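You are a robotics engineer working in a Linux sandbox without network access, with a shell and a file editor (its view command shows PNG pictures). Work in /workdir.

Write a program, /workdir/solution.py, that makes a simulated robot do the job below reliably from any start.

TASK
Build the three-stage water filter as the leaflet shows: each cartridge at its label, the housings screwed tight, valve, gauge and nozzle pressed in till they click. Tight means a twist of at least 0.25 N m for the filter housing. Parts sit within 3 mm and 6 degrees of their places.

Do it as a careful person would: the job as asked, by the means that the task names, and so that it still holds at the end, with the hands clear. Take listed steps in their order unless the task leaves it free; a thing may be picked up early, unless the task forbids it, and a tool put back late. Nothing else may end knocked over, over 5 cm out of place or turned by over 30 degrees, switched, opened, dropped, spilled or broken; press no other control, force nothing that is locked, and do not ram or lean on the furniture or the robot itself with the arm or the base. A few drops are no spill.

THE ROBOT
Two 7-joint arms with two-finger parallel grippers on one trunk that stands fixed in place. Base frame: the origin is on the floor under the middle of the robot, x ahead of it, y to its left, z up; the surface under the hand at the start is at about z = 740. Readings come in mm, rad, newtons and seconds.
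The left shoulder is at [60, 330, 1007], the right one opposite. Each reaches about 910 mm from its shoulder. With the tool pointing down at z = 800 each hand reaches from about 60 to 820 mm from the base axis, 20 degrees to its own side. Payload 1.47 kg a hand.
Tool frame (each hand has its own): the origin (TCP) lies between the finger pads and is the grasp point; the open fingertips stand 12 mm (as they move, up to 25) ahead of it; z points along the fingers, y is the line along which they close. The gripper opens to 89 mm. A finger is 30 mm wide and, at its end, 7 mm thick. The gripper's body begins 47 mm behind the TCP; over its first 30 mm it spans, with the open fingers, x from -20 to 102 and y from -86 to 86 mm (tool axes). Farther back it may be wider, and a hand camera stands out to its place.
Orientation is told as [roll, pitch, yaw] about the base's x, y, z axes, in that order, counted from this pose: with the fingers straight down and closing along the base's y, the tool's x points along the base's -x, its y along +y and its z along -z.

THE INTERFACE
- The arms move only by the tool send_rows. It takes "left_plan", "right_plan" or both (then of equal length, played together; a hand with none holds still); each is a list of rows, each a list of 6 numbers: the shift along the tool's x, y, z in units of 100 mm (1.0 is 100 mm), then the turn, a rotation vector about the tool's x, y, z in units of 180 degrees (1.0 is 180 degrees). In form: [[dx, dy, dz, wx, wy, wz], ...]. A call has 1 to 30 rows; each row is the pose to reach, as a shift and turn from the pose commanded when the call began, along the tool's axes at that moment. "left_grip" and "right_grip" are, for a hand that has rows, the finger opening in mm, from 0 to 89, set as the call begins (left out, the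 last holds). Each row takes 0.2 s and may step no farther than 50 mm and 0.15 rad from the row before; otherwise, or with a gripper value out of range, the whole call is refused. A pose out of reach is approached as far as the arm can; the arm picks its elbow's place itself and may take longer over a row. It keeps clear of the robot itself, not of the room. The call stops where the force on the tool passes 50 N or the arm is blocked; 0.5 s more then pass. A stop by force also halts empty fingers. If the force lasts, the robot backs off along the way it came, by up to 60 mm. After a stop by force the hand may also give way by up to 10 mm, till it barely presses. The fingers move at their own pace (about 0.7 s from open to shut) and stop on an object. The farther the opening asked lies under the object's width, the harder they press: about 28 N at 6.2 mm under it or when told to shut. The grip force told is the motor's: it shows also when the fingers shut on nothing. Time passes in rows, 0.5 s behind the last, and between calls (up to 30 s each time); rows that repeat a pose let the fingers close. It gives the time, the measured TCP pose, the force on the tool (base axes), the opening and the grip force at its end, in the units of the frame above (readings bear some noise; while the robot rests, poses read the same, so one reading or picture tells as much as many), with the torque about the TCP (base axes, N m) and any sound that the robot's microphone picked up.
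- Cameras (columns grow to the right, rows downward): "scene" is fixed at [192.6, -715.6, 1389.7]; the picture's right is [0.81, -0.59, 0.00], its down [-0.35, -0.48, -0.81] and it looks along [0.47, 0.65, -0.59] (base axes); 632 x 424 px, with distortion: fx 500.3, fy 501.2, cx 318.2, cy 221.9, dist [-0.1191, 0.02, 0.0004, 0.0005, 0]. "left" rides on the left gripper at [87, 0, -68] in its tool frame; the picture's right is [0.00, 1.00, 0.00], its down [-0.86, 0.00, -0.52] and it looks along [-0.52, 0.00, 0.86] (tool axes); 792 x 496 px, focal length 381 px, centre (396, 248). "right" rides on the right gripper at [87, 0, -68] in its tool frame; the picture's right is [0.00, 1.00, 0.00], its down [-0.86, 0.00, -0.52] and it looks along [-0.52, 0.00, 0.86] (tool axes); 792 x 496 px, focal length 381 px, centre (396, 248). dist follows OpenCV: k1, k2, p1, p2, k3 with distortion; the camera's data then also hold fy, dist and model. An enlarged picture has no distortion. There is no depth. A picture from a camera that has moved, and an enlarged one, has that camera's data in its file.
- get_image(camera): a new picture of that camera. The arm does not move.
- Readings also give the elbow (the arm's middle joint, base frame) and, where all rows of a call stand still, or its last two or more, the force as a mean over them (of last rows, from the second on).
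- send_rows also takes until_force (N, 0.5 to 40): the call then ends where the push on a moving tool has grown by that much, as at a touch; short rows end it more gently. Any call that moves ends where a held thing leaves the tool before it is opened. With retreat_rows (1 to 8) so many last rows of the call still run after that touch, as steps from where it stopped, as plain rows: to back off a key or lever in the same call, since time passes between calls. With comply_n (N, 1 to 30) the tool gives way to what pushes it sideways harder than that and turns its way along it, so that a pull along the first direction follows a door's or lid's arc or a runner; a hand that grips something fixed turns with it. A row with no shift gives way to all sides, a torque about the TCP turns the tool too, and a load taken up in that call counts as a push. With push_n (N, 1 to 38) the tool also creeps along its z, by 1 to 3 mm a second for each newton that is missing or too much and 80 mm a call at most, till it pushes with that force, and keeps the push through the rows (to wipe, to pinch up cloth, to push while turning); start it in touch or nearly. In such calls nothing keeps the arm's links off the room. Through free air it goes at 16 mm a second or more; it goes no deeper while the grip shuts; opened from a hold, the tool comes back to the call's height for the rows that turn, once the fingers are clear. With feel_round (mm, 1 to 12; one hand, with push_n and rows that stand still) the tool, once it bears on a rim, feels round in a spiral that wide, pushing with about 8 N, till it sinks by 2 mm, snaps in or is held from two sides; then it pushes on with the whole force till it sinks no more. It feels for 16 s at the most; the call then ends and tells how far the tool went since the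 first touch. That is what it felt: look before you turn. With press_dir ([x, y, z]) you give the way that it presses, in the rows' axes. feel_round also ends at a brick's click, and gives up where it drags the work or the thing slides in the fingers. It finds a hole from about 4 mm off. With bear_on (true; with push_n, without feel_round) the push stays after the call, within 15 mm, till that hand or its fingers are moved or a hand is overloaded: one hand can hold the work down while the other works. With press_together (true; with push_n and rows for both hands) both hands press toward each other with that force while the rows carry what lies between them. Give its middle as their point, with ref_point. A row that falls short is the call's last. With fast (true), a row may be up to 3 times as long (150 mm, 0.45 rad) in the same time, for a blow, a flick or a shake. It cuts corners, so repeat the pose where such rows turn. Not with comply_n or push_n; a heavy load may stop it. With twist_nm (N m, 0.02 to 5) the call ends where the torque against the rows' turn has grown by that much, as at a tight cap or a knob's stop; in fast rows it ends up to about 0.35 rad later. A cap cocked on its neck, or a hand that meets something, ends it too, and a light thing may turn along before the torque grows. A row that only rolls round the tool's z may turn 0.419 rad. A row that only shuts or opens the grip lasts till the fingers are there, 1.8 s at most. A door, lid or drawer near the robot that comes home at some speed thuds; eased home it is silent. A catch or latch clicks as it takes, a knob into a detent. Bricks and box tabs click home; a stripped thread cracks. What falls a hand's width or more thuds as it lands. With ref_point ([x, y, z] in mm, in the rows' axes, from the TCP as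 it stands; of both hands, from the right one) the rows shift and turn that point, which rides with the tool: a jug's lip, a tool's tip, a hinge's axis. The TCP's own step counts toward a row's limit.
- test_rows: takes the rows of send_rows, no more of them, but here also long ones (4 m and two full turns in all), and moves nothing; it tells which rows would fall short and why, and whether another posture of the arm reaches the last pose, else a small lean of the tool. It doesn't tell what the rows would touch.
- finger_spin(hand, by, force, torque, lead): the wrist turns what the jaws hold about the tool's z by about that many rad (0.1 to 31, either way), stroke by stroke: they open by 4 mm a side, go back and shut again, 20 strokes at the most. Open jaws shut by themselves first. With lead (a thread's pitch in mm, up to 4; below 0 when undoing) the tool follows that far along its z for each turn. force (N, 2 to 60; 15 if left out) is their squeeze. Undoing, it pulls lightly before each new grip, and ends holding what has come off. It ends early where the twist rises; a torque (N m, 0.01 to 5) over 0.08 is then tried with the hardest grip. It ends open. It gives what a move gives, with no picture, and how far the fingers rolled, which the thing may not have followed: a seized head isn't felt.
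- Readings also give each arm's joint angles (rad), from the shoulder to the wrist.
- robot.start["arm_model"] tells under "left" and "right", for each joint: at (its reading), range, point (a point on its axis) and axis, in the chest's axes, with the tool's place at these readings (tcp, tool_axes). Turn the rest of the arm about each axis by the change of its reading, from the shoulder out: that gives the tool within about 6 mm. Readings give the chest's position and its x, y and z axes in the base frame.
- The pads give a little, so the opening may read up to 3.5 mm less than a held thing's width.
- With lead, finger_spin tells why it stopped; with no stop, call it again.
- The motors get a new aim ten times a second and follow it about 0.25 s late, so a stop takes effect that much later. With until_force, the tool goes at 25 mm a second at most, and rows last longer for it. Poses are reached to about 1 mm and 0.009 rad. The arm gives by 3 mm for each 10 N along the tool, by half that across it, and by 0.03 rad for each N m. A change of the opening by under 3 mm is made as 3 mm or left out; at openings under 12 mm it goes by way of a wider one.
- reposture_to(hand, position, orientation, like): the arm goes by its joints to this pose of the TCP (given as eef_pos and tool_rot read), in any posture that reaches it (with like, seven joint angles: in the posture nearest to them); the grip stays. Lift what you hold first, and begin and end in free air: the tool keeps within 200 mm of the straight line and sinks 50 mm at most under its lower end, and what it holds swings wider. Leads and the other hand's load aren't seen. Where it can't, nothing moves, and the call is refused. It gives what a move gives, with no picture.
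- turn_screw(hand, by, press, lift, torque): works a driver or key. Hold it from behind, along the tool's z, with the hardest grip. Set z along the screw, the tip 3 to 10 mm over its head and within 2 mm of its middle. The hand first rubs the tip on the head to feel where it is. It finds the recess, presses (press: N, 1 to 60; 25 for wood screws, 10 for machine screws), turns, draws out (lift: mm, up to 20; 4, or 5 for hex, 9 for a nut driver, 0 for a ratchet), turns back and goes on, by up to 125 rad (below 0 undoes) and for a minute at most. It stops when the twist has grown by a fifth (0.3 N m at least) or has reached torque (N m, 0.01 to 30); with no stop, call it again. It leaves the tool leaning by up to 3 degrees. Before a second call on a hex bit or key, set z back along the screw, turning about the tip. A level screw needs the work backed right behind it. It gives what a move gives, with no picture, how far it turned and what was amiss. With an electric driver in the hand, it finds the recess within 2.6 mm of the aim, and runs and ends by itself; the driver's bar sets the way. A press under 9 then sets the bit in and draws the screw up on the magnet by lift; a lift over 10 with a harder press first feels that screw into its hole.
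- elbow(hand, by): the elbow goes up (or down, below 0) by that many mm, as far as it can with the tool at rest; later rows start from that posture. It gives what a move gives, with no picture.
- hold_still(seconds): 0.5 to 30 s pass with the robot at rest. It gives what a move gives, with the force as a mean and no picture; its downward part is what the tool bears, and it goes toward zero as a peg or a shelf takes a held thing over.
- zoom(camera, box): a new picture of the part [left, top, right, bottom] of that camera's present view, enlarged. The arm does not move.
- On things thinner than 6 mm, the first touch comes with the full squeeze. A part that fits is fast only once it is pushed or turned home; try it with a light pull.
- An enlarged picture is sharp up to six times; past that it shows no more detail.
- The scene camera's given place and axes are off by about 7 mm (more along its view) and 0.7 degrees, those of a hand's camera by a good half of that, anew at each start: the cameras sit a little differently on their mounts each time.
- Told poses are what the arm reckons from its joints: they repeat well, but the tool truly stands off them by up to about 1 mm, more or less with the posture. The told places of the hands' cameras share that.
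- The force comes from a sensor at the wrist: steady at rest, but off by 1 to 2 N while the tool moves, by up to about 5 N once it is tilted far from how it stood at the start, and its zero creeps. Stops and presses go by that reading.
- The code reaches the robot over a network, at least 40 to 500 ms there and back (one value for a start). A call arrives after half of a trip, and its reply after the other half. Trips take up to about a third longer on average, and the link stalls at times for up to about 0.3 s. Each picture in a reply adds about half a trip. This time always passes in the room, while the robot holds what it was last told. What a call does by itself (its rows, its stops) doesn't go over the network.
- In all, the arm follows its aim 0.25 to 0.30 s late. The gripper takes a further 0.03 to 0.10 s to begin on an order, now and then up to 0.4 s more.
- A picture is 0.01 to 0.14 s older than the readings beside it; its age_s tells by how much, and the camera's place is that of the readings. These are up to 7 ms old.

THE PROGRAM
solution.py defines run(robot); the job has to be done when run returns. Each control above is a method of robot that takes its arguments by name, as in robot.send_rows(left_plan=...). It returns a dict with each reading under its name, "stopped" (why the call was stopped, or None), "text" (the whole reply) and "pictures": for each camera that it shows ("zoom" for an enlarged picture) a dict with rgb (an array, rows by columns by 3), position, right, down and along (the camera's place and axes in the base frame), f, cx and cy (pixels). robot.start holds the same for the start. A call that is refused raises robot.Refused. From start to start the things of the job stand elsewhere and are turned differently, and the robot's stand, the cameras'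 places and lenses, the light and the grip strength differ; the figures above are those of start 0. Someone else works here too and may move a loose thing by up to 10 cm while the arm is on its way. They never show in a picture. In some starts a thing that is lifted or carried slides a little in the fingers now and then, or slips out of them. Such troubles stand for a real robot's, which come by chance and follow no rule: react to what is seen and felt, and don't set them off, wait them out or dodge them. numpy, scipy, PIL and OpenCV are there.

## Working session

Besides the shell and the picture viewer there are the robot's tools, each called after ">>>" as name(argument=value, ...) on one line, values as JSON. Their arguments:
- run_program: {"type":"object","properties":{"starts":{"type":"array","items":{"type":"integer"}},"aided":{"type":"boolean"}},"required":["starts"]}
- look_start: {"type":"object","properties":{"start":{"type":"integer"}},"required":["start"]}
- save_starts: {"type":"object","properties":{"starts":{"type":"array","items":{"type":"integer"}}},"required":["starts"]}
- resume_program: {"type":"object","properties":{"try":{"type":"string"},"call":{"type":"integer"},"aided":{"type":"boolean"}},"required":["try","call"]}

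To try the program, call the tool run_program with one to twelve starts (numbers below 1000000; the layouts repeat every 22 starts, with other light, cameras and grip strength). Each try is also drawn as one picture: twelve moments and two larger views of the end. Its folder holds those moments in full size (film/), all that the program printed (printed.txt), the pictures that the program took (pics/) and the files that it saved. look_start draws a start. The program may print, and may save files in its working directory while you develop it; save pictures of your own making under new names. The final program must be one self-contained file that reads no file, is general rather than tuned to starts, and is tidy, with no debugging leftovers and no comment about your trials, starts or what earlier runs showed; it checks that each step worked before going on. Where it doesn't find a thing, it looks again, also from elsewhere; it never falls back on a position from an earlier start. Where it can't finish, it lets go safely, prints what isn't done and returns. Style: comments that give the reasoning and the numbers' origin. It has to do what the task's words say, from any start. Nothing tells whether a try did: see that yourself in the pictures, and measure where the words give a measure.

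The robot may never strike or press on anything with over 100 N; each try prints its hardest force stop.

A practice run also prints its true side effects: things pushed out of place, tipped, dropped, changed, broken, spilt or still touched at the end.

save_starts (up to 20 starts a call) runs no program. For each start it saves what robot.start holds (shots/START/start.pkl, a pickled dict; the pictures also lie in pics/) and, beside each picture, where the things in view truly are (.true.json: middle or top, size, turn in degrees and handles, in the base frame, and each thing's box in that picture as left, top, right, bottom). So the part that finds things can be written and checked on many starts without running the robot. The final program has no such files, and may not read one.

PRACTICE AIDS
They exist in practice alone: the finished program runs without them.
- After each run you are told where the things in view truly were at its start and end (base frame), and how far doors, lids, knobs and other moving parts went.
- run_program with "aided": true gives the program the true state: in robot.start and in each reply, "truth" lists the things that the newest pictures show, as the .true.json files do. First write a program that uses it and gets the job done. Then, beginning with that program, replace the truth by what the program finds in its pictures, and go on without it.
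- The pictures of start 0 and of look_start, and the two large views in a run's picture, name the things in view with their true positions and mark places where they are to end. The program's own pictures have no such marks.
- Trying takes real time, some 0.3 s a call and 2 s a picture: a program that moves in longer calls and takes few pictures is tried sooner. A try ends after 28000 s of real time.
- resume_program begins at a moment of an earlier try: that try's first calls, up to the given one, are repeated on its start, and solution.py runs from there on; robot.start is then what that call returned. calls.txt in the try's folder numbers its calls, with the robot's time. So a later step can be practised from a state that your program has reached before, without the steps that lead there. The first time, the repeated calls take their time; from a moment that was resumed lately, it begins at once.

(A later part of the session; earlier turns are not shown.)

```bash
cd /workdir && cat src/p5_*.py src/p6_*.py
```

```text
# ---------------------------------------------------------------------------
# Moving.
# ---------------------------------------------------------------------------

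GIVE = (0.3, 0.8)  # mm by which the arm yields to each newton, from stiff postures to soft ones
STRIDE = np.array([1, 1, 1, 1, 0.7, 0.7, 0.4])  # stages of a swing for each radian that a joint goes


class Trouble(Exception):
    """A step went otherwise than planned; maybe a thing was lost. The job looks again and tries anew."""

    def __init__(self, reason, lost=None):
        super().__init__(reason)
        self.lost = lost


def raised(where, height):
    return shift(z=height) @ where


def apart(a, b):
    return np.linalg.norm(a[:3, 3] - b[:3, 3])


def twisted(a, b):
    return np.linalg.norm(rotation_vector(inverse(a) @ b))


def partway(a, b, share):
    way = inverse(a) @ b
    return a @ shift(*share * way[:3, 3]) @ turn(*share * rotation_vector(way))


class Arm:
    """One arm, with its latest readings and what it holds."""

    def __init__(self, robot, name):
        self.robot, self.name = robot, name
        start = robot.start
        chest = pose(Rotation.from_matrix(np.transpose(start["chest axes"])).as_matrix(), start["chest position"])
        self.chain = Chain(start["arm_model"][name], chest)
        self.side = 1 if name == "left" else -1
        self.mounting = np.eye(4)          # how the camera truly sits, against how it is told to
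        self.load, self.held = None, None  # the thing in the fingers, and its pose in the tool frame
        self.clicks = 0
        self.read(start)
        self.aim = self.pose               # the commanded pose, from which rows are counted

    def read(self, reply):
        def reading(name):
            return np.array(reply[f"{self.name}_{name}"], float)

        self.pose = pose(Rotation.from_euler("xyz", reading("tool_rot")).as_matrix() @ TOOL_DOWN, reading("eef_pos"))
        self.joints, self.force = reading("joint angles"), reading("wrist_force")
        self.opening = float(reading("grip_width"))
        if self.load:
            self.load.pose = self.pose @ self.held

    def call(self, control, aim, **arguments):
        """Calls a control that should leave the tool commanded to `aim`. Says why it stopped, if it did."""
        reply = getattr(self.robot, control)(**arguments)
        self.read(reply)
        self.clicks += bool(re.search("heard.*(snap|click)", reply["text"]))
        stopped = reply["stopped"] or ""
        if aim is not None and "on the row's line" in stopped and apart(self.aim, aim) > 0.1:
            way = (aim - self.aim)[:3, 3]
            aim = partway(self.aim, aim, (self.pose - self.aim)[:3, 3] @ way / (way @ way))
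        elif aim is None or stopped:
            aim = self.pose
        self.aim = aim
        if self.load and ("left the tool" in stopped or self.opening < 2):
            thing, self.load = self.load, None
            raise Trouble(f"the {thing.kind.name} left the fingers", thing)
        if "passed its limit" in stopped or "blocked" in stopped:
            raise Trouble(stopped)
        return stopped

    def follow(self, poses, grip=None, **options):
        """Goes through some poses, one row each."""
        steps = [inverse(self.aim) @ p for p in poses]
        options[self.name + "_plan"] = [[*(s[:3, 3] / 100).tolist(), *(rotation_vector(s) / math.pi).tolist()] for s in steps]
        if grip is not None:
            options[self.name + "_grip"] = float(grip)
        return self.call("send_rows", None if "push_n" in options else poses[-1], **options)

    def line(self, target, step=25.0, **options):
        """Goes straight to a pose, by `step` mm a row (a row takes 0.2 s)."""
        start, stopped = self.aim, ""
        count = math.ceil(max(apart(start, target) / step, twisted(start, target) / 0.12) - 0.02)
        for first in range(0, count, 30):
            stopped = stopped or self.follow([partway(start, target, (i + 1) / count)
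                                              for i in range(first, min(first + 30, count))], **options)
        return stopped

    def settle(self, target):
        """Goes to a pose in free air. Friction in the joints leaves up to 0.8 mm; more is taken up."""
        self.line(target, 10)
        if apart(self.pose, target) > 0.9:
            self.aim = partway(self.aim, self.pose, 0.7)
            self.line(target)

    def touch(self, target, force, step=1.2):
        """Goes straight toward a pose till it is held up, and says whether it was. A stop comes
        0.25 s late, in which rows of 1.2 mm add 5 N. As the force reads off while the arm moves,
        a stop counts only if it comes twice at the same place."""
        for again in range(6):
            before = self.pose
            if not self.line(target, step, until_force=force):
                return again > 0 and apart(self.pose, before) < 0.8
            if again and apart(self.pose, before) < 0.8:
                break
        return True

    def press(self, most, depth):
        """Presses straight down, 4 N more at a time, till there is a click, the force is `most` or
        the tool has sunk by `depth`; then eases off. Under load the arm gives sideways too, which
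        would cock a part in its hole. So each step aims off by the give that the readings show."""
        straight, idle, clicks, push = self.pose, self.force[2], self.clicks, 0
        for _ in range(25):
            if self.clicks > clicks or push > most - 1 or straight[2, 3] - self.pose[2, 3] > depth:
                break
            more = min(4, most - push)
            ahead = 1 + more / max(push, 6)
            give, tip = (self.pose - self.aim)[:3, 3], rotation_vector(self.pose @ inverse(self.aim))
            aim = pose((turn(*-ahead * tip[:2]) @ straight)[:3, :3], straight[:3, 3] - ahead * give)
            aim[2, 3] = self.aim[2, 3] - more * np.clip(give[2] / max(push, 1), *GIVE)
            self.follow([aim])
            push = self.force[2] - idle
        self.line(raised(straight, self.pose[2, 3] - straight[2, 3]))

    def grip(self, opening):
        self.follow([self.aim], np.clip(opening, 0, WIDEST))

    def swing(self, joints):
        """Goes by the joints to a posture, in stages so short that the arm keeps to the planned way."""
        for stage in np.linspace(self.joints, joints, 2 + int(np.abs((joints - self.joints) * STRIDE).max()))[1:]:
            tool = self.chain.forward(stage)[0][0]
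            try:
                self.call("reposture_to", tool, hand=self.name, position=tool[:3, 3].tolist(), like=stage.tolist(),
                          orientation=Rotation.from_matrix(tool[:3, :3] @ TOOL_DOWN).as_euler("xyz").tolist())
            except self.robot.Refused:
                self.line(tool)

    def picture(self):
        return View(self.robot.get_image(camera=self.name)["pictures"][self.name], self)


# ---------------------------------------------------------------------------
# Planning: where the arms have room, how a thing can be gripped, and the ways
# between two postures.
# ---------------------------------------------------------------------------

AMPLE = 20.0       # the room kept on the way; more is not measured
OVER_TABLE = 1.5   # left under the fingertips; the tool stands off its reading by up to 1 mm
FOREARM = 62.0     # radius
HOVER = 70.0       # from this far above its grip the hand's camera sees a thing whole
CRUISE = TABLE + 105  # no loose thing reaches up to here, wherever it may have been moved
LEANS = [rad(sign * angle) for angle in (15, 30, 40, 50, 60, 75, 90) for sign in (1, -1)] + [0.0]
ROUND = [turn(z=rad(angle)) for angle in range(0, 360, 15)]

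Grip = collections.namedtuple("Grip", "cost tool held width")
Stance = collections.namedtuple("Stance", "cost arm tool joints opening back")
Move = collections.namedtuple("Move", "cost thing grip pick put")


@functools.lru_cache(None)
def probe(opening):
    """Points on the hand, and how far each has to stay from things: more where they are sparse."""
    parts = [(solid, 4, 1.5) if isinstance(solid, Block) else (solid, 8, 3.5) for solid in fingers(opening)]
    parts += [(solid, 12, 7.0) for solid in PALM]
    skins = [solid.skin(step) for solid, step, _ in parts]
    return np.vstack(skins), np.concatenate([[need] * len(skin) for skin, (_, _, need) in zip(skins, parts)])


def body(arm, tools, joints, opening, load=None):
    """Points on the hand, its load and the forearm in some postures, and the room that each needs."""
    points, needs = probe(round(opening))
    if load is not None:
        points, needs = np.vstack([points, load]), np.concatenate([needs, np.ones(len(load))])
    tools = np.reshape(tools, (-1, 4, 4))
    hand = points @ tools[:, :3, :3].transpose(0, 2, 1) + tools[:, None, :3, 3]
    _, links, _ = arm.chain.forward(joints)
    forearm = np.linspace(links[:, 3], links[:, 4], 9, axis=1)
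    return np.hstack([hand, forearm]), np.concatenate([needs, [FOREARM] * 9])


def between(local, grow=0.0):
    """Of points in the frame of the pads' centre, those that lie between the pads."""
    x, _, z = local.T
    return local[(np.abs(x) < PAD + grow) & (z < PAD + grow) & (z > PAD - 44)]


def lowered(pads, skin, height):
    """Centres the pads on what lies between them, their lowest corner no lower than `height`.
    Returns their pose and the points of the skin in its frame."""
    for _ in range(2):
        across = between(apply(inverse(pads), skin))[:, 1]
        across = across if len(across) else np.zeros(1)
        pads = pads @ shift(y=(across.min() + across.max()) / 2)
        corner = pads[2, 3] - np.abs(pads[2, :3]) @ (PAD, np.ptp(across) / 2 + 11, PAD)
        pads = raised(pads, max(0, height - corner))
    return pads, apply(inverse(pads), skin)


def grip_at(cost, pads, width, where):
    tool = pads @ shift(z=PAD - fingertip(width))
    return Grip(cost, tool, inverse(tool) @ where, width)


def rod_grips(thing):
    """The ways to grip a part across its axis, so that it can be fitted."""
    kind = thing.kind
    upright = abs(thing.pose[2, 2]) > 0.85
    ends = [thing.pose]
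    if kind.reversible and not upright:
        ends.append(thing.pose @ shift(z=2 * kind.middle[2]) @ turn(x=math.pi))
    for where in ends:
        skin = apply(where, kind.skin)
        level = math.atan2(where[2, 1], where[2, 0])
        spins = ([(0, spin) for spin in ROUND] if upright else
                 [(0.6 * abs(roll), turn(z=level + half + rad(12 * roll))) for half in (0, math.pi) for roll in (0, 1, -1)])
        for (penalty, spin), lean, (rank, height) in itertools.product(spins, LEANS, enumerate(kind.holds)):
            wanted = where @ shift(z=height) @ spin @ pose(TOOL_DOWN) @ turn(y=lean)
            if wanted[2, 2] > 0.05:
                continue
            pads, local = lowered(wanted, skin, TABLE + OVER_TABLE)
            if np.abs((inverse(pads) @ wanted)[::2, 3]).max() < PAD - 3:
                grip = grip_at(0.3 * rank + penalty, pads, min(np.ptp(between(local)[:, 1]), WIDEST), where)
                # The camera should see the part's lower end from the side, to aim it at its place.
                sight = np.linalg.norm(np.cross(unit(grip.held[:3, 3] - CAMERA[:3, 3]), grip.held[:3, 2]))
                yield grip._replace(cost=grip.cost + ramp(sight, 0.5, 0.2))


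def level_grips(thing):
    """Pads that close about level on a thing: in every direction and lean, at every place."""
    skin = apply(thing.pose, thing.kind.fine)
    top, middle = skin[:, 2].max(), thing.middle
    heights = [TABLE + OVER_TABLE] if top < TABLE + 21 else [top - 10, top - 18]
    for yaw, lean, roll in itertools.product(ROUND, (0, 15, -15, 30, -30, -45, -60), (0, 8, -8)):
        attitude = yaw @ pose(TOOL_DOWN) @ turn(y=-rad(lean)) @ turn(x=rad(roll))
        aside = (skin - middle) @ yaw[:3, 0]
        for place, height in itertools.product(spread(aside.min() - 10, aside.max() + 10, 3 + thing.kind.radius / 15), heights):
            near = skin[np.abs(aside - place) < 26]
            pads = shift(*(middle + place * yaw[:3, 0])[:2], height + PAD) @ attitude
            yield (0.03 * abs(roll) + 0.01 * abs(place), *lowered(pads, near, height))


def loose_grips(thing):
    """Any firm grip, to get a thing out of a corner. It is firm if both pads bear with their faces,
    not their edges, at places that lie opposite within the angle of friction."""
    for cost, pads, local in level_grips(thing):
        inner, outer = between(local, -3), between(local, 1.5)
        if len(inner) and 7 < np.ptp(outer[:, 1]) < min(np.ptp(inner[:, 1]) + 1.5, WIDEST - 5):
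            a, b = (inner[side * inner[:, 1] > (side * inner[:, 1]).max() - 0.7][:, ::2] for side in (-1, 1))
            offset = np.maximum(0, np.maximum(a.min(0) - b.max(0), b.min(0) - a.max(0)))
            if np.linalg.norm(offset) < 0.2 * np.ptp(inner[:, 1]):
                yield grip_at(cost + 0.5, pads, np.ptp(inner[:, 1]), thing.pose)


def turning_grips(thing):
    """Pads that close aslant on the middle of a lying part, and so turn it into their own direction."""
    for cost, pads, local in level_grips(thing):
        slant = abs(pads[:3, 1] @ thing.pose[:3, 2])
        hub = apply(inverse(pads) @ thing.pose, (0, 0, thing.kind.middle[2]))
        inside = between(local, 1.5)[:, 1]
        if 0.25 < slant < 0.87 and np.linalg.norm(np.cross(hub, pads[2, :3])) < 7 and len(inside) and np.ptp(inside) < WIDEST - 14:
            yield grip_at(cost + slant, pads @ shift(z=fingertip(np.ptp(inside)) - fingertip(20)), np.ptp(inside), thing.pose)


def ring_tool(centre, side, attitude, reach, opening):
    """The tool with its outer pad `reach` from a centre, and its lowest corner at that centre's
    height. A leaning finger meets the ring only with the part of its end that is near that corner."""
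    slope = attitude[2, 0]
    corner = -math.copysign(PAD, slope)
    bearing = corner * (1 - min(1, 3 / max(abs(slope) * 2 * PAD, 1e-6)))
    tool = shift(*centre + (reach - opening / 2) * side) @ attitude @ shift(-bearing, 0, -fingertip(opening))
    return raised(tool, (bearing - corner) * slope)


def ring_grips(thing, sides, floor):
    """Grips on a ring's wall, which leave it round. The fingertips stand 3 mm over its underside,
    or over the `floor` inside it; they feel their way from there."""
    for (cost, side), half, lean in itertools.product(sides, (0, math.pi), (0, 8, -8, 16, -16, 24, -24)):
        attitude = turn(z=math.atan2(side[1], side[0]) + math.pi / 2 + half) @ pose(TOOL_DOWN) @ turn(y=rad(lean))
        centre = thing.pose[:3, 3].copy()
        centre[2] = 3 + max(centre[2] - RING_RADIUS * side @ thing.pose[:3, 2], floor)
        tool = ring_tool(centre, side, attitude, RING_RADIUS * abs(thing.pose[2, 2]) + 5.6, 20)
        level = shift(*thing.pose[:2, 3], centre[2] - 3)
        yield Grip(cost + abs(lean) / 8, tool, inverse(tool) @ level, 6)


class Room:
    """The things on the table as obstacles, and what the arms can do among them."""

    def __init__(self, arms, things, cruise=CRUISE):
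        self.arms, self.things, self.cruise = arms, things, cruise

    def gaps(self, points, needs, without):
        """For each posture, by how much it keeps off the things, and how low it reaches."""
        gaps = np.full(points.shape[:2], AMPLE)
        needs = np.broadcast_to(needs, gaps.shape)
        under = points[..., 2] - needs
        for thing in self.things:
            if thing is not without:
                near = under < thing.skin[:, 2].max() + AMPLE
                near[near] = np.linalg.norm(points[near] - thing.middle, axis=1) < thing.kind.radius + needs[near] + AMPLE
                if near.any():
                    gaps[near] = np.minimum(gaps[near], thing.distance(points[near]) - needs[near])
        return gaps.min(1), under.min(1)

    @staticmethod
    def reachable(arm, tools, rise):
        """For the tool poses that an arm reaches, also from `rise` above: the strain, index and posture."""
        tools = np.reshape(tools, (-1, 4, 4))
        joints, good = arm.chain.solve(tools)
        strain = np.zeros(len(tools))
        if good.any():
            higher, fine = arm.chain.solve(raised(tools[good], rise), joints[good])
            ease = np.minimum(arm.chain.ease(joints[good]), arm.chain.ease(higher))
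            down = -tools[good, 2, 2]
            strain[good] = (ramp(ease, 0.2, LEAST_EASE) + 0.15 * np.abs(joints[good, 4]) + 0.1 * np.abs(joints[good, 2])
                            + 0.5 * ramp(np.abs(joints[good, 6]), 2.6, 3) + 0.4 * (1 - down) + ramp(down, 0.5, 0))
            good[good] = fine
        return [(strain[i], i, joints[i]) for i in np.flatnonzero(good)]

    def stance(self, cost, arm, tool, joints, thing, grip):
        """An arm with its fingers open round a thing, if they have room for that and a way out:
        straight up, or first back along the fingers, which also lets a low hand's camera see it."""
        own = Thing(thing.kind, tool @ grip.held)
        for play, penalty in ((14, 0), (7, 0.6)):
            opening = min(grip.width + play, WIDEST)
            points, needs = body(arm, tool, joints, opening)
            (gap,), (lowest,) = self.gaps(points, needs, thing)
            for back in ((0, 45) if tool[2, 2] < -0.45 else (45, 0)) if gap > 0 and lowest > TABLE - 1 else ():
                way = [-back * share * tool[:3, 2] for share in (0, 0.33, 0.67, 1) if back or not share]
                moved = points + np.array(way + [way[-1] + height * UP for height in (12, 24, 36, 48)])[:, None]
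                if (thing.kind is RING or (own.distance(moved) - needs).min() > 0) and self.gaps(moved, needs, thing)[0].min() > 0:
                    return Stance(cost + penalty + 0.8 * ramp(gap, 6, 0), arm, tool, joints, opening, back)
        return None

    def put(self, arm, thing, grip, goals, rise):
        """The easiest stance for setting a thing down in one of some poses, each with its cost."""
        tools = [where @ inverse(grip.held) for _, where in goals]
        best = None
        for cost, i, joints in sorted(((strain + goals[i][0], i, joints) for strain, i, joints in self.reachable(arm, tools, rise)),
                                      key=lambda entry: entry[0]):
            if best and best.cost <= cost:
                break
            stance = self.stance(cost, arm, tools[i], joints, thing, grip)
            if stance and (not best or stance.cost < best.cost):
                best = stance
        return best

    def move(self, thing, grips, goals, rise, limit=9.0):
        """The cheapest way to take a thing to one of some poses, if there is one under `limit`."""
        grips, best, puts = list(grips), None, {}
        picks = [(grips[i].cost + strain, arm, grips[i], joints) for arm in self.arms if grips
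                 for strain, i, joints in self.reachable(arm, [grip.tool for grip in grips], HOVER)]
        for cost, arm, grip, joints in sorted(picks, key=lambda entry: entry[0]):
            if cost + 0.1 > limit:
                break
            pick = self.stance(cost, arm, grip.tool, joints, thing, grip)
            if pick and pick.cost < limit:
                # Grips that hold the thing's axis alike fare alike at the goal.
                key = arm, *np.round(grip.held[:3, 2], 2), *np.round(grip.held[:3, 3])
                if key not in puts:
                    puts[key] = self.put(arm, thing, grip, goals, rise)
                if puts[key] and pick.cost + puts[key].cost < limit:
                    limit = pick.cost + puts[key].cost
                    best = Move(limit, thing, grip, pick, puts[key])
        return best

    def clearance(self, arm, tools, joints):
        """For an arm as it is now, with its load, in some postures: the room round it, and its
        height over the cruising level."""
        load = apply(arm.held, arm.load.kind.skin) if arm.load else None
        gaps, lowest = self.gaps(*body(arm, tools, joints, arm.opening, load), arm.load)
        return np.array([gaps, np.minimum(lowest - self.cruise, AMPLE)])

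    def clear_above(self, arm, tool, joints):
        """The lowest pose straight above this one that has ample room, or else has most, and its posture."""
        tools = np.array([raised(tool, height) for height in range(0, 241, 15)])
        postures, good = arm.chain.solve(tools, joints)
        good[0] = True
        worth = (1, 0.1) @ np.minimum(self.clearance(arm, tools, postures), AMPLE - 1)
        best = np.where(np.logical_and.accumulate(good), worth, -np.inf).argmax()
        return tools[best], postures[best]

    def straight(self, arm, tool, joints):
        """Whether a pose is so near, and the way there so free, that the tool can go straight."""
        if np.abs(joints - arm.joints).max() > 0.5 or apart(arm.pose, tool) > 120:
            return False
        postures = np.linspace(arm.joints, joints, 8)
        gaps = self.clearance(arm, [partway(arm.pose, tool, share) for share in np.linspace(0, 1, 8)], postures)[0]
        return gaps.min() > min(gaps[0], gaps[-1], 6) - 1

    def route(self, arm, goal):
        """Postures that lead from the arm's own to `goal`, with room all along the straight lines
        between their joint angles: the shortest way over some stops that lie higher or nearer."""
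        ends = np.array([arm.joints, goal])
        seeds = np.repeat([*ends, ends.mean(0)], 10, 0)
        tools = arm.chain.forward(seeds)[0]
        inward = unit((arm.chain.shoulder - tools[:, :3, 3]) * (1, 1, 0))
        for tool, way, (up, back) in zip(tools, inward, itertools.cycle(itertools.product((25, 60, 120, 220, 330), (0, 140)))):
            tool[:3, 3] += up * UP + back * way
        stops, good = arm.chain.solve(tools, seeds)
        stops = np.vstack([ends, stops[good], arm.chain.solve(parking(arm))[0]])
        least = np.minimum(self.clearance(arm, arm.chain.forward(ends)[0], ends).min(1) - 4, (AMPLE - 5, 0))
        lengths = np.linalg.norm((stops[:, None] - stops) * (1, 1, 0.7, 1, 0.4, 0.4, 0.15), axis=2)

        def free(a, b):
            postures = np.linspace(stops[a], stops[b], int(lengths[a, b] / 0.04) + 3)
            return all((self.clearance(arm, arm.chain.forward(some)[0], some).min(1) > least).all()
                       for some in (postures[::4], postures))

        heap, done = [(0, 0, [0])], set()
        while heap:
            _, length, path = heapq.heappop(heap)
            here = path[-1]
            if here in done or here and not free(path[-2], here):
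                continue
            if here == 1:
                return stops[path[1:]]
            done.add(here)
            for onward in set(range(len(stops))) - done:
                longer = length + lengths[here, onward] + 0.1
                heapq.heappush(heap, (longer + lengths[onward, 1], longer, path + [onward]))
        raise Trouble(f"the {arm.name} arm has no free way to its goal")


def parking(arm):
    """Beside the robot's chest: out of the other arm's way and sight, and above the leaflet."""
    return shift(250, 480 * arm.side, 1130) @ turn(z=math.pi) @ pose(TOOL_DOWN)
```

```bash
cd /workdir && cat src/p4_*.py
```

```text
# ---------------------------------------------------------------------------
# Seeing. Colours suggest where a thing may be; its model's edges, matched with
# the edges in the pictures, then say whether and exactly where it is there.
# ---------------------------------------------------------------------------

FAINT = 5.0  # grey levels per pixel: an edge this steep counts half; the grain makes about 1.5
TRIALS = np.random.default_rng(0).normal(size=(2500, 6)) * (np.arange(2500) > 0)[:, None]
USUAL_CAST = np.float32((1.03, 1, 0.91))  # of the table under the room's warm light
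CELL = 4.0   # mm, of the plan of the table on which colours are gathered


def ramp(values, zero, one):
    return np.clip((values - zero) / (one - zero), 0, 1)


def twist(x):
    return shift(*x[:3]) @ turn(*x[3:])


class View:
    """One picture of a hand's camera."""

    def __init__(self, picture, arm):
        self.arm, self.tool, self.opening = arm, arm.pose, round(arm.opening)
        axes = np.column_stack([picture[name] for name in ("right", "down", "along")])
        self.told = pose(Rotation.from_matrix(axes).as_matrix(), picture["position"])
        self.focal, self.centre = picture["f"], np.array([picture["cx"], picture["cy"]]) - 0.5
        rgb = cv2.GaussianBlur(picture["rgb"].astype(np.float32), (0, 0), 0.8)
        # Most of what is not strongly coloured is the grey table, which gives light and colour cast away.
        rgb /= USUAL_CAST
        some = rgb[::4, ::4].reshape(-1, 3)
        plain = some[(some.min(1) > 0.78 * some.max(1)) & (some.max(1) > 70)]
        rgb /= np.median(plain, axis=0) if len(plain) > 300 else 130
        self.size = rgb.shape[1::-1]
        self.colours = self.sort_colours(rgb)
        grey = rgb.mean(2, keepdims=True)
        vivid = 75 * (grey + 1.5 * (rgb - grey))  # edges between colours are trusted more than those of shadows
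        self.slopes = [cv2.Sobel(vivid, -1, *order, scale=1 / 8) for order in ((1, 0), (0, 1))]
        self.align()

    @staticmethod
    def sort_colours(rgb):
        """How well each pixel passes for each colour. The table is (1, 1, 1); the bounds are
        those between which the parts stay from deep shade to glare."""
        light = rgb.mean(2)
        warm, cold = ((rgb[..., i] - rgb[..., 1]) / (3 * light + 0.1) for i in (0, 2))
        hue, depth = np.degrees(np.arctan2(cold, warm)), np.hypot(warm, cold)
        plain = ramp(depth, 0.09, 0.05)
        contrast = cv2.morphologyEx(light, cv2.MORPH_GRADIENT, np.ones((5, 5)))
        streaks = cv2.dilate(cv2.morphologyEx(light, cv2.MORPH_TOPHAT, np.ones((11, 11))), np.ones((3, 3)))

        def hues(low, high, least):
            return ramp(hue, low - 7, low) * ramp(hue, high + 7, high) * ramp(depth, least / 2, least)

        colours = {"blue": hues(95, 145, 0.11), "red": hues(-15, 12, 0.13), "orange": hues(-50, -24, 0.2),
                   "wood": hues(-64, -32, 0.07) * ramp(depth, 0.26, 0.19), "brass": hues(-78, -55, 0.18),
                   "white": plain * ramp(light, 1.1, 1.35), "dark": plain * ramp(light, 0.85, 0.6),
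                   "busy": plain * ramp(contrast, 0.15, 0.45), "gleam": plain * ramp(streaks, 0.1, 0.35),
                   "pink": ramp(warm, 0, 0.15), "table": ramp(depth, 0.07, 0.04) * ramp(light, 0.3, 0.5)}
        return {name: (255 * share).astype(np.uint8) for name, share in colours.items()}

    def align(self):
        """Takes on the camera's mounting as it is known now."""
        self.frame = self.told @ self.arm.mounting
        self.back, self.eye = inverse(self.frame), self.frame[:3, 3]
        self.free = 1 - self.outline(fingers(self.opening), self.tool, 4)

    def project(self, points):
        local = apply(self.back, points)
        return self.centre + self.focal * local[..., :2] / np.maximum(local[..., 2:], 1), local[..., 2]

    def outline(self, solids, where, margin):
        """The pixels that solids cover, and `margin` pixels round them."""
        mask = np.zeros(self.size[::-1], np.uint8)
        for solid in solids:
            pixels, depth = self.project(apply(where, solid.edges(apply(inverse(where), self.eye), 6)[0]))
            if (depth > 10).sum() > 2:
                cv2.fillConvexPoly(mask, cv2.convexHull(pixels[depth > 10].round().astype(np.int32)), 1)
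        return cv2.dilate(mask, np.ones((2 * margin + 1,) * 2))

    def sample(self, image, pixels):
        pixels = np.float32(pixels).reshape(len(pixels), -1, 2)
        return cv2.remap(image, pixels, None, cv2.INTER_LINEAR)

    def sees(self, points, things=()):
        pixels, depth = self.project(points)
        seen = (depth > 20) & (pixels > 4).all(1) & (pixels < np.array(self.size) - 5).all(1)
        seen[seen] = self.free[tuple(pixels[seen, ::-1].round().astype(int).T)] > 0
        for thing in things:
            seen[seen] = ~thing.hides(points[seen], self.eye)
        return seen

    def on_plan(self, image, height, corner, cells):
        """An image of this view as it falls on a level plane, in cells from `corner` on."""
        lens = np.array([[self.focal, 0, self.centre[0]], [0, self.focal, self.centre[1]], [0, 0, 1]])
        plane = np.array([[CELL, 0, corner[0]], [0, CELL, corner[1]], [0, 0, height], [0, 0, 1]])
        return cv2.warpPerspective(image, lens @ self.back[:3] @ plane, tuple(cells),
                                   flags=cv2.WARP_INVERSE_MAP | cv2.INTER_LINEAR)


class Edges:
    """A thing's visible edges in one view, and what the picture shows across each of their points."""

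    def __init__(self, thing, view, others):
        self.view = view
        step = max(1.5, thing.kind.radius / 40, 3 * np.linalg.norm(thing.middle - view.eye) / view.focal)
        points, tangents = visible_edges(thing.kind.solids, apply(inverse(thing.pose), view.eye), step)
        points = apply(thing.pose, points)
        seen = view.sees(points, others)
        self.points, tangents = points[seen], tangents[seen] @ thing.pose[:3, :3].T
        self.pixels, depth = view.project(self.points)
        motion = (view.focal * view.back[:2, :3] - (self.pixels - view.centre)[..., None] * view.back[2, :3])
        motion /= depth[:, None, None]
        self.normals = unit((motion @ tangents[..., None])[..., 0])[:, ::-1] * (1, -1)
        self.pixels_per_mm = (self.normals[:, None] @ motion)[:, 0]

    def slopes(self, frame):
        """By how many pixels each point moves across its edge with a twist in the given frame."""
        linear = self.pixels_per_mm @ frame[:3, :3]
        return np.hstack([linear, np.cross(apply(inverse(frame), self.points), linear)])

    def crests(self, reach):
        """For each point and each pixel up to `reach` across its edge: how clear an edge runs
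        there alongside it (0 to 1), and its exact distance."""
        offsets = np.arange(-reach - 1, reach + 2)
        if not len(self.points):
            return np.zeros((2, 0, 2 * reach + 1))
        spots = self.pixels[:, None] + offsets[:, None] * self.normals[:, None]
        gx, gy = (self.view.sample(image, spots) for image in self.view.slopes)
        nx, ny = self.normals.T[..., None, None]
        across = np.linalg.norm(gx * nx + gy * ny, axis=2)
        steep = np.maximum(across - 2 * np.linalg.norm(gx * ny - gy * nx, axis=2), 0)[:, 1:-1]
        before, here, after = across[:, :-2], across[:, 1:-1], across[:, 2:]
        clear = ((here >= before) & (here > after)) * steep ** 2 / (steep ** 2 + FAINT ** 2)
        return clear, offsets[1:-1] + np.clip((after - before) / np.maximum(4 * here - 2 * (before + after), 1e-6), -0.5, 0.5)

    def nearest(self, reach):
        """The distance to the best edge within `reach` of each point, and its weight."""
        clear, distance = self.crests(reach)
        best = (clear * np.exp(-0.5 * (distance / (0.6 * reach)) ** 2)).argmax(1)[:, None]
        return np.take_along_axis(distance, best, 1)[:, 0], np.take_along_axis(clear, best, 1)[:, 0]


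def best_views(thing, views, others, count=3):
    """The views that show a thing largest."""
    some = thing.skin[::len(thing.kind.skin) // 30]
    worth = [view.sees(some, others).mean() / np.linalg.norm(thing.middle - view.eye) for view in views]
    return [views[i] for i in np.argsort(worth)[::-1][:count] if worth[i] > 0.3 * max(worth)]


def robust_step(slopes, distances, weights, so_far, scale):
    """A least-squares step, in units of the prior's spread, that ignores stray edges. As the
    errors of neighbouring points go together, each counts as if it were 2 pixels unsure."""
    step = np.zeros(len(so_far))
    for _ in range(5):
        weighted = slopes.T * weights / (1 + ((distances - slopes @ step) / scale) ** 2) / 2 ** 2
        step = np.linalg.solve(weighted @ slopes + np.eye(len(step)), weighted @ distances - so_far)
    return step


def colour_shares(thing, views, others, frame=np.eye(4), twists=np.zeros((1, 6))):
    """How much of its telling colours a thing would show after each of some small twists."""
    shares = []
    for colour, points in thing.kind.marks(thing.pose).items():
        seen = [view.sees(points, others if colour in thing.kind.spots else [thing, *others]) for view in views]
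        if np.sum(seen) > 5:
            local = apply(inverse(frame), points)
            moved = apply(frame, local + twists[:, None, :3] + np.cross(twists[:, None, 3:], local))
            shares.append(np.hstack([view.sample(view.colours[colour], view.project(moved[:, some])[0])
                                     for view, some in zip(views, seen) if some.any()]).mean(1) / 255)
    return np.mean(shares, 0) if shares else np.full(len(twists), 0.1)


def weigh(kind, edges, colours):
    """One figure from the two kinds of evidence. Chrome mirrors the table, so its outline says less
    than its gleam."""
    trust = 0.4 if "gleam" in kind.spots else 1
    return np.maximum(edges, 0) ** trust * colours ** (1.5 - trust)


def fit(thing, views, others, doubt, frame=None, rough=False):
    """Moves a thing's pose onto its edges and colours in the views. `doubt` is the spread of the
    pose so far, as a twist in `frame` (if left out: the base's axes, at the thing's middle)."""
    frame = shift(*thing.middle) if frame is None else frame
    start, doubt, total = inverse(frame) @ thing.pose, np.array(doubt, float), np.zeros(6)
    others = [other for other in others if other is not thing]
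    # First all points vote on many trial poses: that is not misled by highlights and stripes.
    for share, reach in ((1, 0),) if rough else ((1, 0), (0.35, 0), (0, 3), (0, 2)):
        edges = [Edges(thing, view, others) for view in views]
        if sum(len(e.points) for e in edges) < 10:
            return
        centre = frame @ shift(*total[:3] * doubt[:3])
        slopes = np.vstack([e.slopes(centre) for e in edges]) * doubt
        if share:
            blur = share * np.percentile(np.linalg.norm(slopes, axis=1), 80)
            reach = int(min(2.5 * blur, 50)) + 2
            clear = np.vstack([e.crests(reach)[0] for e in edges])
            width = max(1.5, 0.3 * blur)
            votes = grey_dilation(clear, structure=-(np.arange(-int(width), int(width) + 1)[None] / (width + 1)) ** 2)
            trials = share * TRIALS[:700 if rough else None] * (doubt > 0)
            few = slice(None, None, len(slopes) // 250 + 1)
            places = np.clip(np.rint(slopes[few] @ trials.T).astype(int) + reach, 0, 2 * reach)
            tally = weigh(thing.kind, np.take_along_axis(votes[few], places, 1).mean(0),
                          colour_shares(thing, views, others, centre, trials * doubt) + 0.05)
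            total = total + trials[(tally * (1 - 0.008 * ((total + trials) ** 2).sum(1))).argmax()]
        else:
            distances, weights = (np.concatenate(part) for part in zip(*(e.nearest(reach) for e in edges)))
            total = total + robust_step(slopes, distances, weights, total, reach / 3)
        thing.pose = frame @ twist(total * doubt) @ start


def edge_share(thing, views, others):
    """The share of a thing's edges that the views bear out, or None if too few are in sight."""
    others = [other for other in others if other is not thing]
    found = [Edges(thing, view, others).nearest(3) for view in views]
    shares = [share for distances, weights in found for share in weights * ramp(np.abs(distances), 2.5, 1)]
    return np.mean(shares) if len(shares) > 15 else None


def merit(thing, views, others):
    """How well the views bear a thing out, from 0 to 1."""
    others = [other for other in others if other is not thing]
    return weigh(thing.kind, edge_share(thing, views, others) or 0, colour_shares(thing, views, others)[0])


def dial_turn(gauge, views):
    """By how much a gauge is turned from its pose so far. Its red needle rests on the dial's zero.
    The needle is thinner than a pixel's blur, so it only tinges the white."""
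    angles = np.radians(np.arange(360))
    needle = np.array([(r, 0, 44) for r in range(4, 13)]) @ axis_turns(UP, angles + NEEDLE).transpose(0, 2, 1)
    tinge = sum(view.sample(view.colours["pink"], view.project(apply(gauge.pose, needle))[0]).mean(1) for view in views)
    peak = np.maximum(tinge - (tinge.max() + np.median(tinge)) / 2, 0)
    return np.angle(peak @ np.exp(1j * angles))


def calibrate(arms, manifold, views):
    """Finds how the hands' cameras really sit, from views of the manifold from several sides.
    The priors are the 4 mm and 0.4 degrees by which their mountings are said to be off."""
    doubt = np.array([(4, 4, 4, 0.007, 0.007, 0.007)] * len(arms) + [(10, 10, 0, 0, 0, 0.03)])
    total, frame = np.zeros(doubt.size), manifold.pose
    for reach in (16, 12, 8, 6, 4, 3, 2, 2):
        edges = [Edges(manifold, view, ()) for view in views]
        slopes = np.vstack([np.hstack([-e.slopes(e.view.frame) * (e.view.arm is arm) for arm in arms]
                                      + [e.slopes(manifold.pose)]) for e in edges])
        distances, weights = (np.concatenate(part) for part in zip(*(e.nearest(reach) for e in edges)))
        total += robust_step(slopes * doubt.ravel(), distances, weights, total, reach / 3)
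        twists = total.reshape(-1, 6) * doubt
        manifold.pose = frame @ twist(twists[-1])
        for arm, error in zip(arms, twists):
            arm.mounting = twist(error)
        for view in views:
            view.align()


class Plan:
    """The colours that several views show over a part of the table, seen from above."""

    def __init__(self, views, known, low, high):
        self.views, self.known = views, known
        self.corner = np.array(low, float)
        self.cells = np.ceil((np.array(high) - low) / CELL).astype(int)
        self.pictures, self.levels = {}, {}

    def unexplained(self, view, colour):
        """The pixels of a colour, leaving out those that known things account for."""
        if (view, colour) not in self.pictures:
            counts = view.free.copy()
            for thing in self.known:
                solids = [s for s in thing.kind.solids if s.colour == colour or colour in ("busy", "gleam") and s.colour != "wood"
                          or thing.kind in (LEAFLET, RING) and colour != "wood"]
                if solids:
                    counts &= 1 - view.outline(solids, thing.pose, 3)
            self.pictures[view, colour] = np.dstack([view.colours[colour] * counts / np.float32(255), counts])
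        return self.pictures[view, colour]

    def share(self, colour, height):
        """For each cell, the share of the views that show a colour at that height above it."""
        level = 8 * round(height / 8)
        if (colour, level) not in self.levels:
            both = sum(view.on_plan(self.unexplained(view, colour), level, self.corner, self.cells) for view in self.views)
            self.levels[colour, level] = both[..., 0] / (both[..., 1] + 0.3)
        return self.levels[colour, level]

    def table(self):
        """The outline of the table's top, the largest grey patch, less a rim of 40 mm."""
        grey = cv2.morphologyEx(np.uint8(self.share("table", TABLE) > 0.55), cv2.MORPH_OPEN, np.ones((7, 7)))
        patch = max(cv2.findContours(grey, cv2.RETR_EXTERNAL, cv2.CHAIN_APPROX_SIMPLE)[0], key=cv2.contourArea)
        top = cv2.erode(cv2.fillConvexPoly(0 * grey, cv2.convexHull(patch), 1), np.ones((21, 21)), borderValue=0)
        return np.float32(cv2.convexHull(cv2.findNonZero(top))[:, 0] * CELL + self.corner)

    def suspects(self, kind, rest, period, table):
        """Poses in one kind of rest at which a thing's colours show, the likeliest first."""
        allowed = np.zeros(self.cells[::-1], np.uint8)
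        cv2.fillConvexPoly(allowed, np.int32((table - self.corner) / CELL), 1)
        found, marks = [], kind.marks(shift(z=TABLE) @ rest)
        for yaw in np.arange(0, period - 0.01, rad(5 if kind.radius > 100 else 15)) if period else (0,):
            tally = allowed
            for colour, points in marks.items():
                points = apply(turn(z=yaw), points)
                tally = tally * sum(np.roll(self.share(colour, z), (-round(y / CELL), -round(x / CELL)), (0, 1))
                                    for x, y, z in points) / len(points)
            rows, columns = np.nonzero((tally == cv2.dilate(tally, np.ones((7, 7)))) & (tally > 0.2 * tally.max()))
            found += [(tally[r, c], (c, r), yaw) for r, c in zip(rows, columns)]
        for _, cell, yaw in sorted(found, reverse=True)[:150]:
            yield shift(*self.corner + CELL * np.array(cell), TABLE) @ turn(z=yaw) @ rest

    def possible(self, thing, propped):
        """Whether a thing would have something to rest on, and not be inside another."""
        skin = thing.skin
        gaps = np.array([other.distance(skin) for other in self.known] + [skin[:, 2] - TABLE])
        resting = gaps[:-1].min() < 7 if propped else gaps.min() < 4
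        return resting and (gaps < -2).mean(1).max() < 0.35 and (gaps[:-1] < 1).mean(1).max(initial=0) < 0.45

    def search(self, kind, table, fallen=False):
        """The best match for a kind of thing that is not one of the known things, and its merit.
        A thing that may have fallen is also looked for on top of the others, and leaning on them."""
        holder, seats = SEATS.get(kind, (None, ()))
        seated = self.best(kind, [([thing.pose @ seat for thing in self.known if thing.kind is holder for seat in seats], 0)])
        if seated[0] > 0.2:
            return seated
        level = self.best(kind, [(self.suspects(kind, rest, period, table), period) for rest, period in kind.rests])
        if not fallen or level[0] > 0.5 or not kind.propped:
            return level
        propped = self.best(kind, [(self.suspects(kind, rest, 2 * math.pi, table), 1) for rest in kind.propped], True)
        return propped if propped[0] > level[0] + 0.05 else level

    def best(self, kind, groups, propped=False):
        tried = []
        for poses, period in groups:
            turning = (0.03 if kind.radius > 100 else 0.12) * bool(period)
            doubt = np.array((5, 5, 4 * propped, 0.12 * propped, 0.12 * propped, turning))
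            things = (thing for thing in (Thing(kind, where) for where in poses) if self.possible(thing, propped))
            for thing in itertools.islice(things, 16 if period and not propped else 8):
                views = best_views(thing, self.views, self.known, 2 + propped)
                fit(thing, views, self.known, doubt, rough=True)
                tried.append((merit(thing, views, self.known), thing, doubt))
        best = 0, None
        for _, thing, doubt in sorted(tried, key=lambda entry: -entry[0])[:5]:
            views = best_views(thing, self.views, self.known, 4)
            fit(thing, views, self.known, doubt * (0.8 if propped else 0.45))
            if self.possible(thing, propped):
                best = max(best, (merit(thing, views, self.known), thing), key=lambda pair: pair[0])
        return best
```

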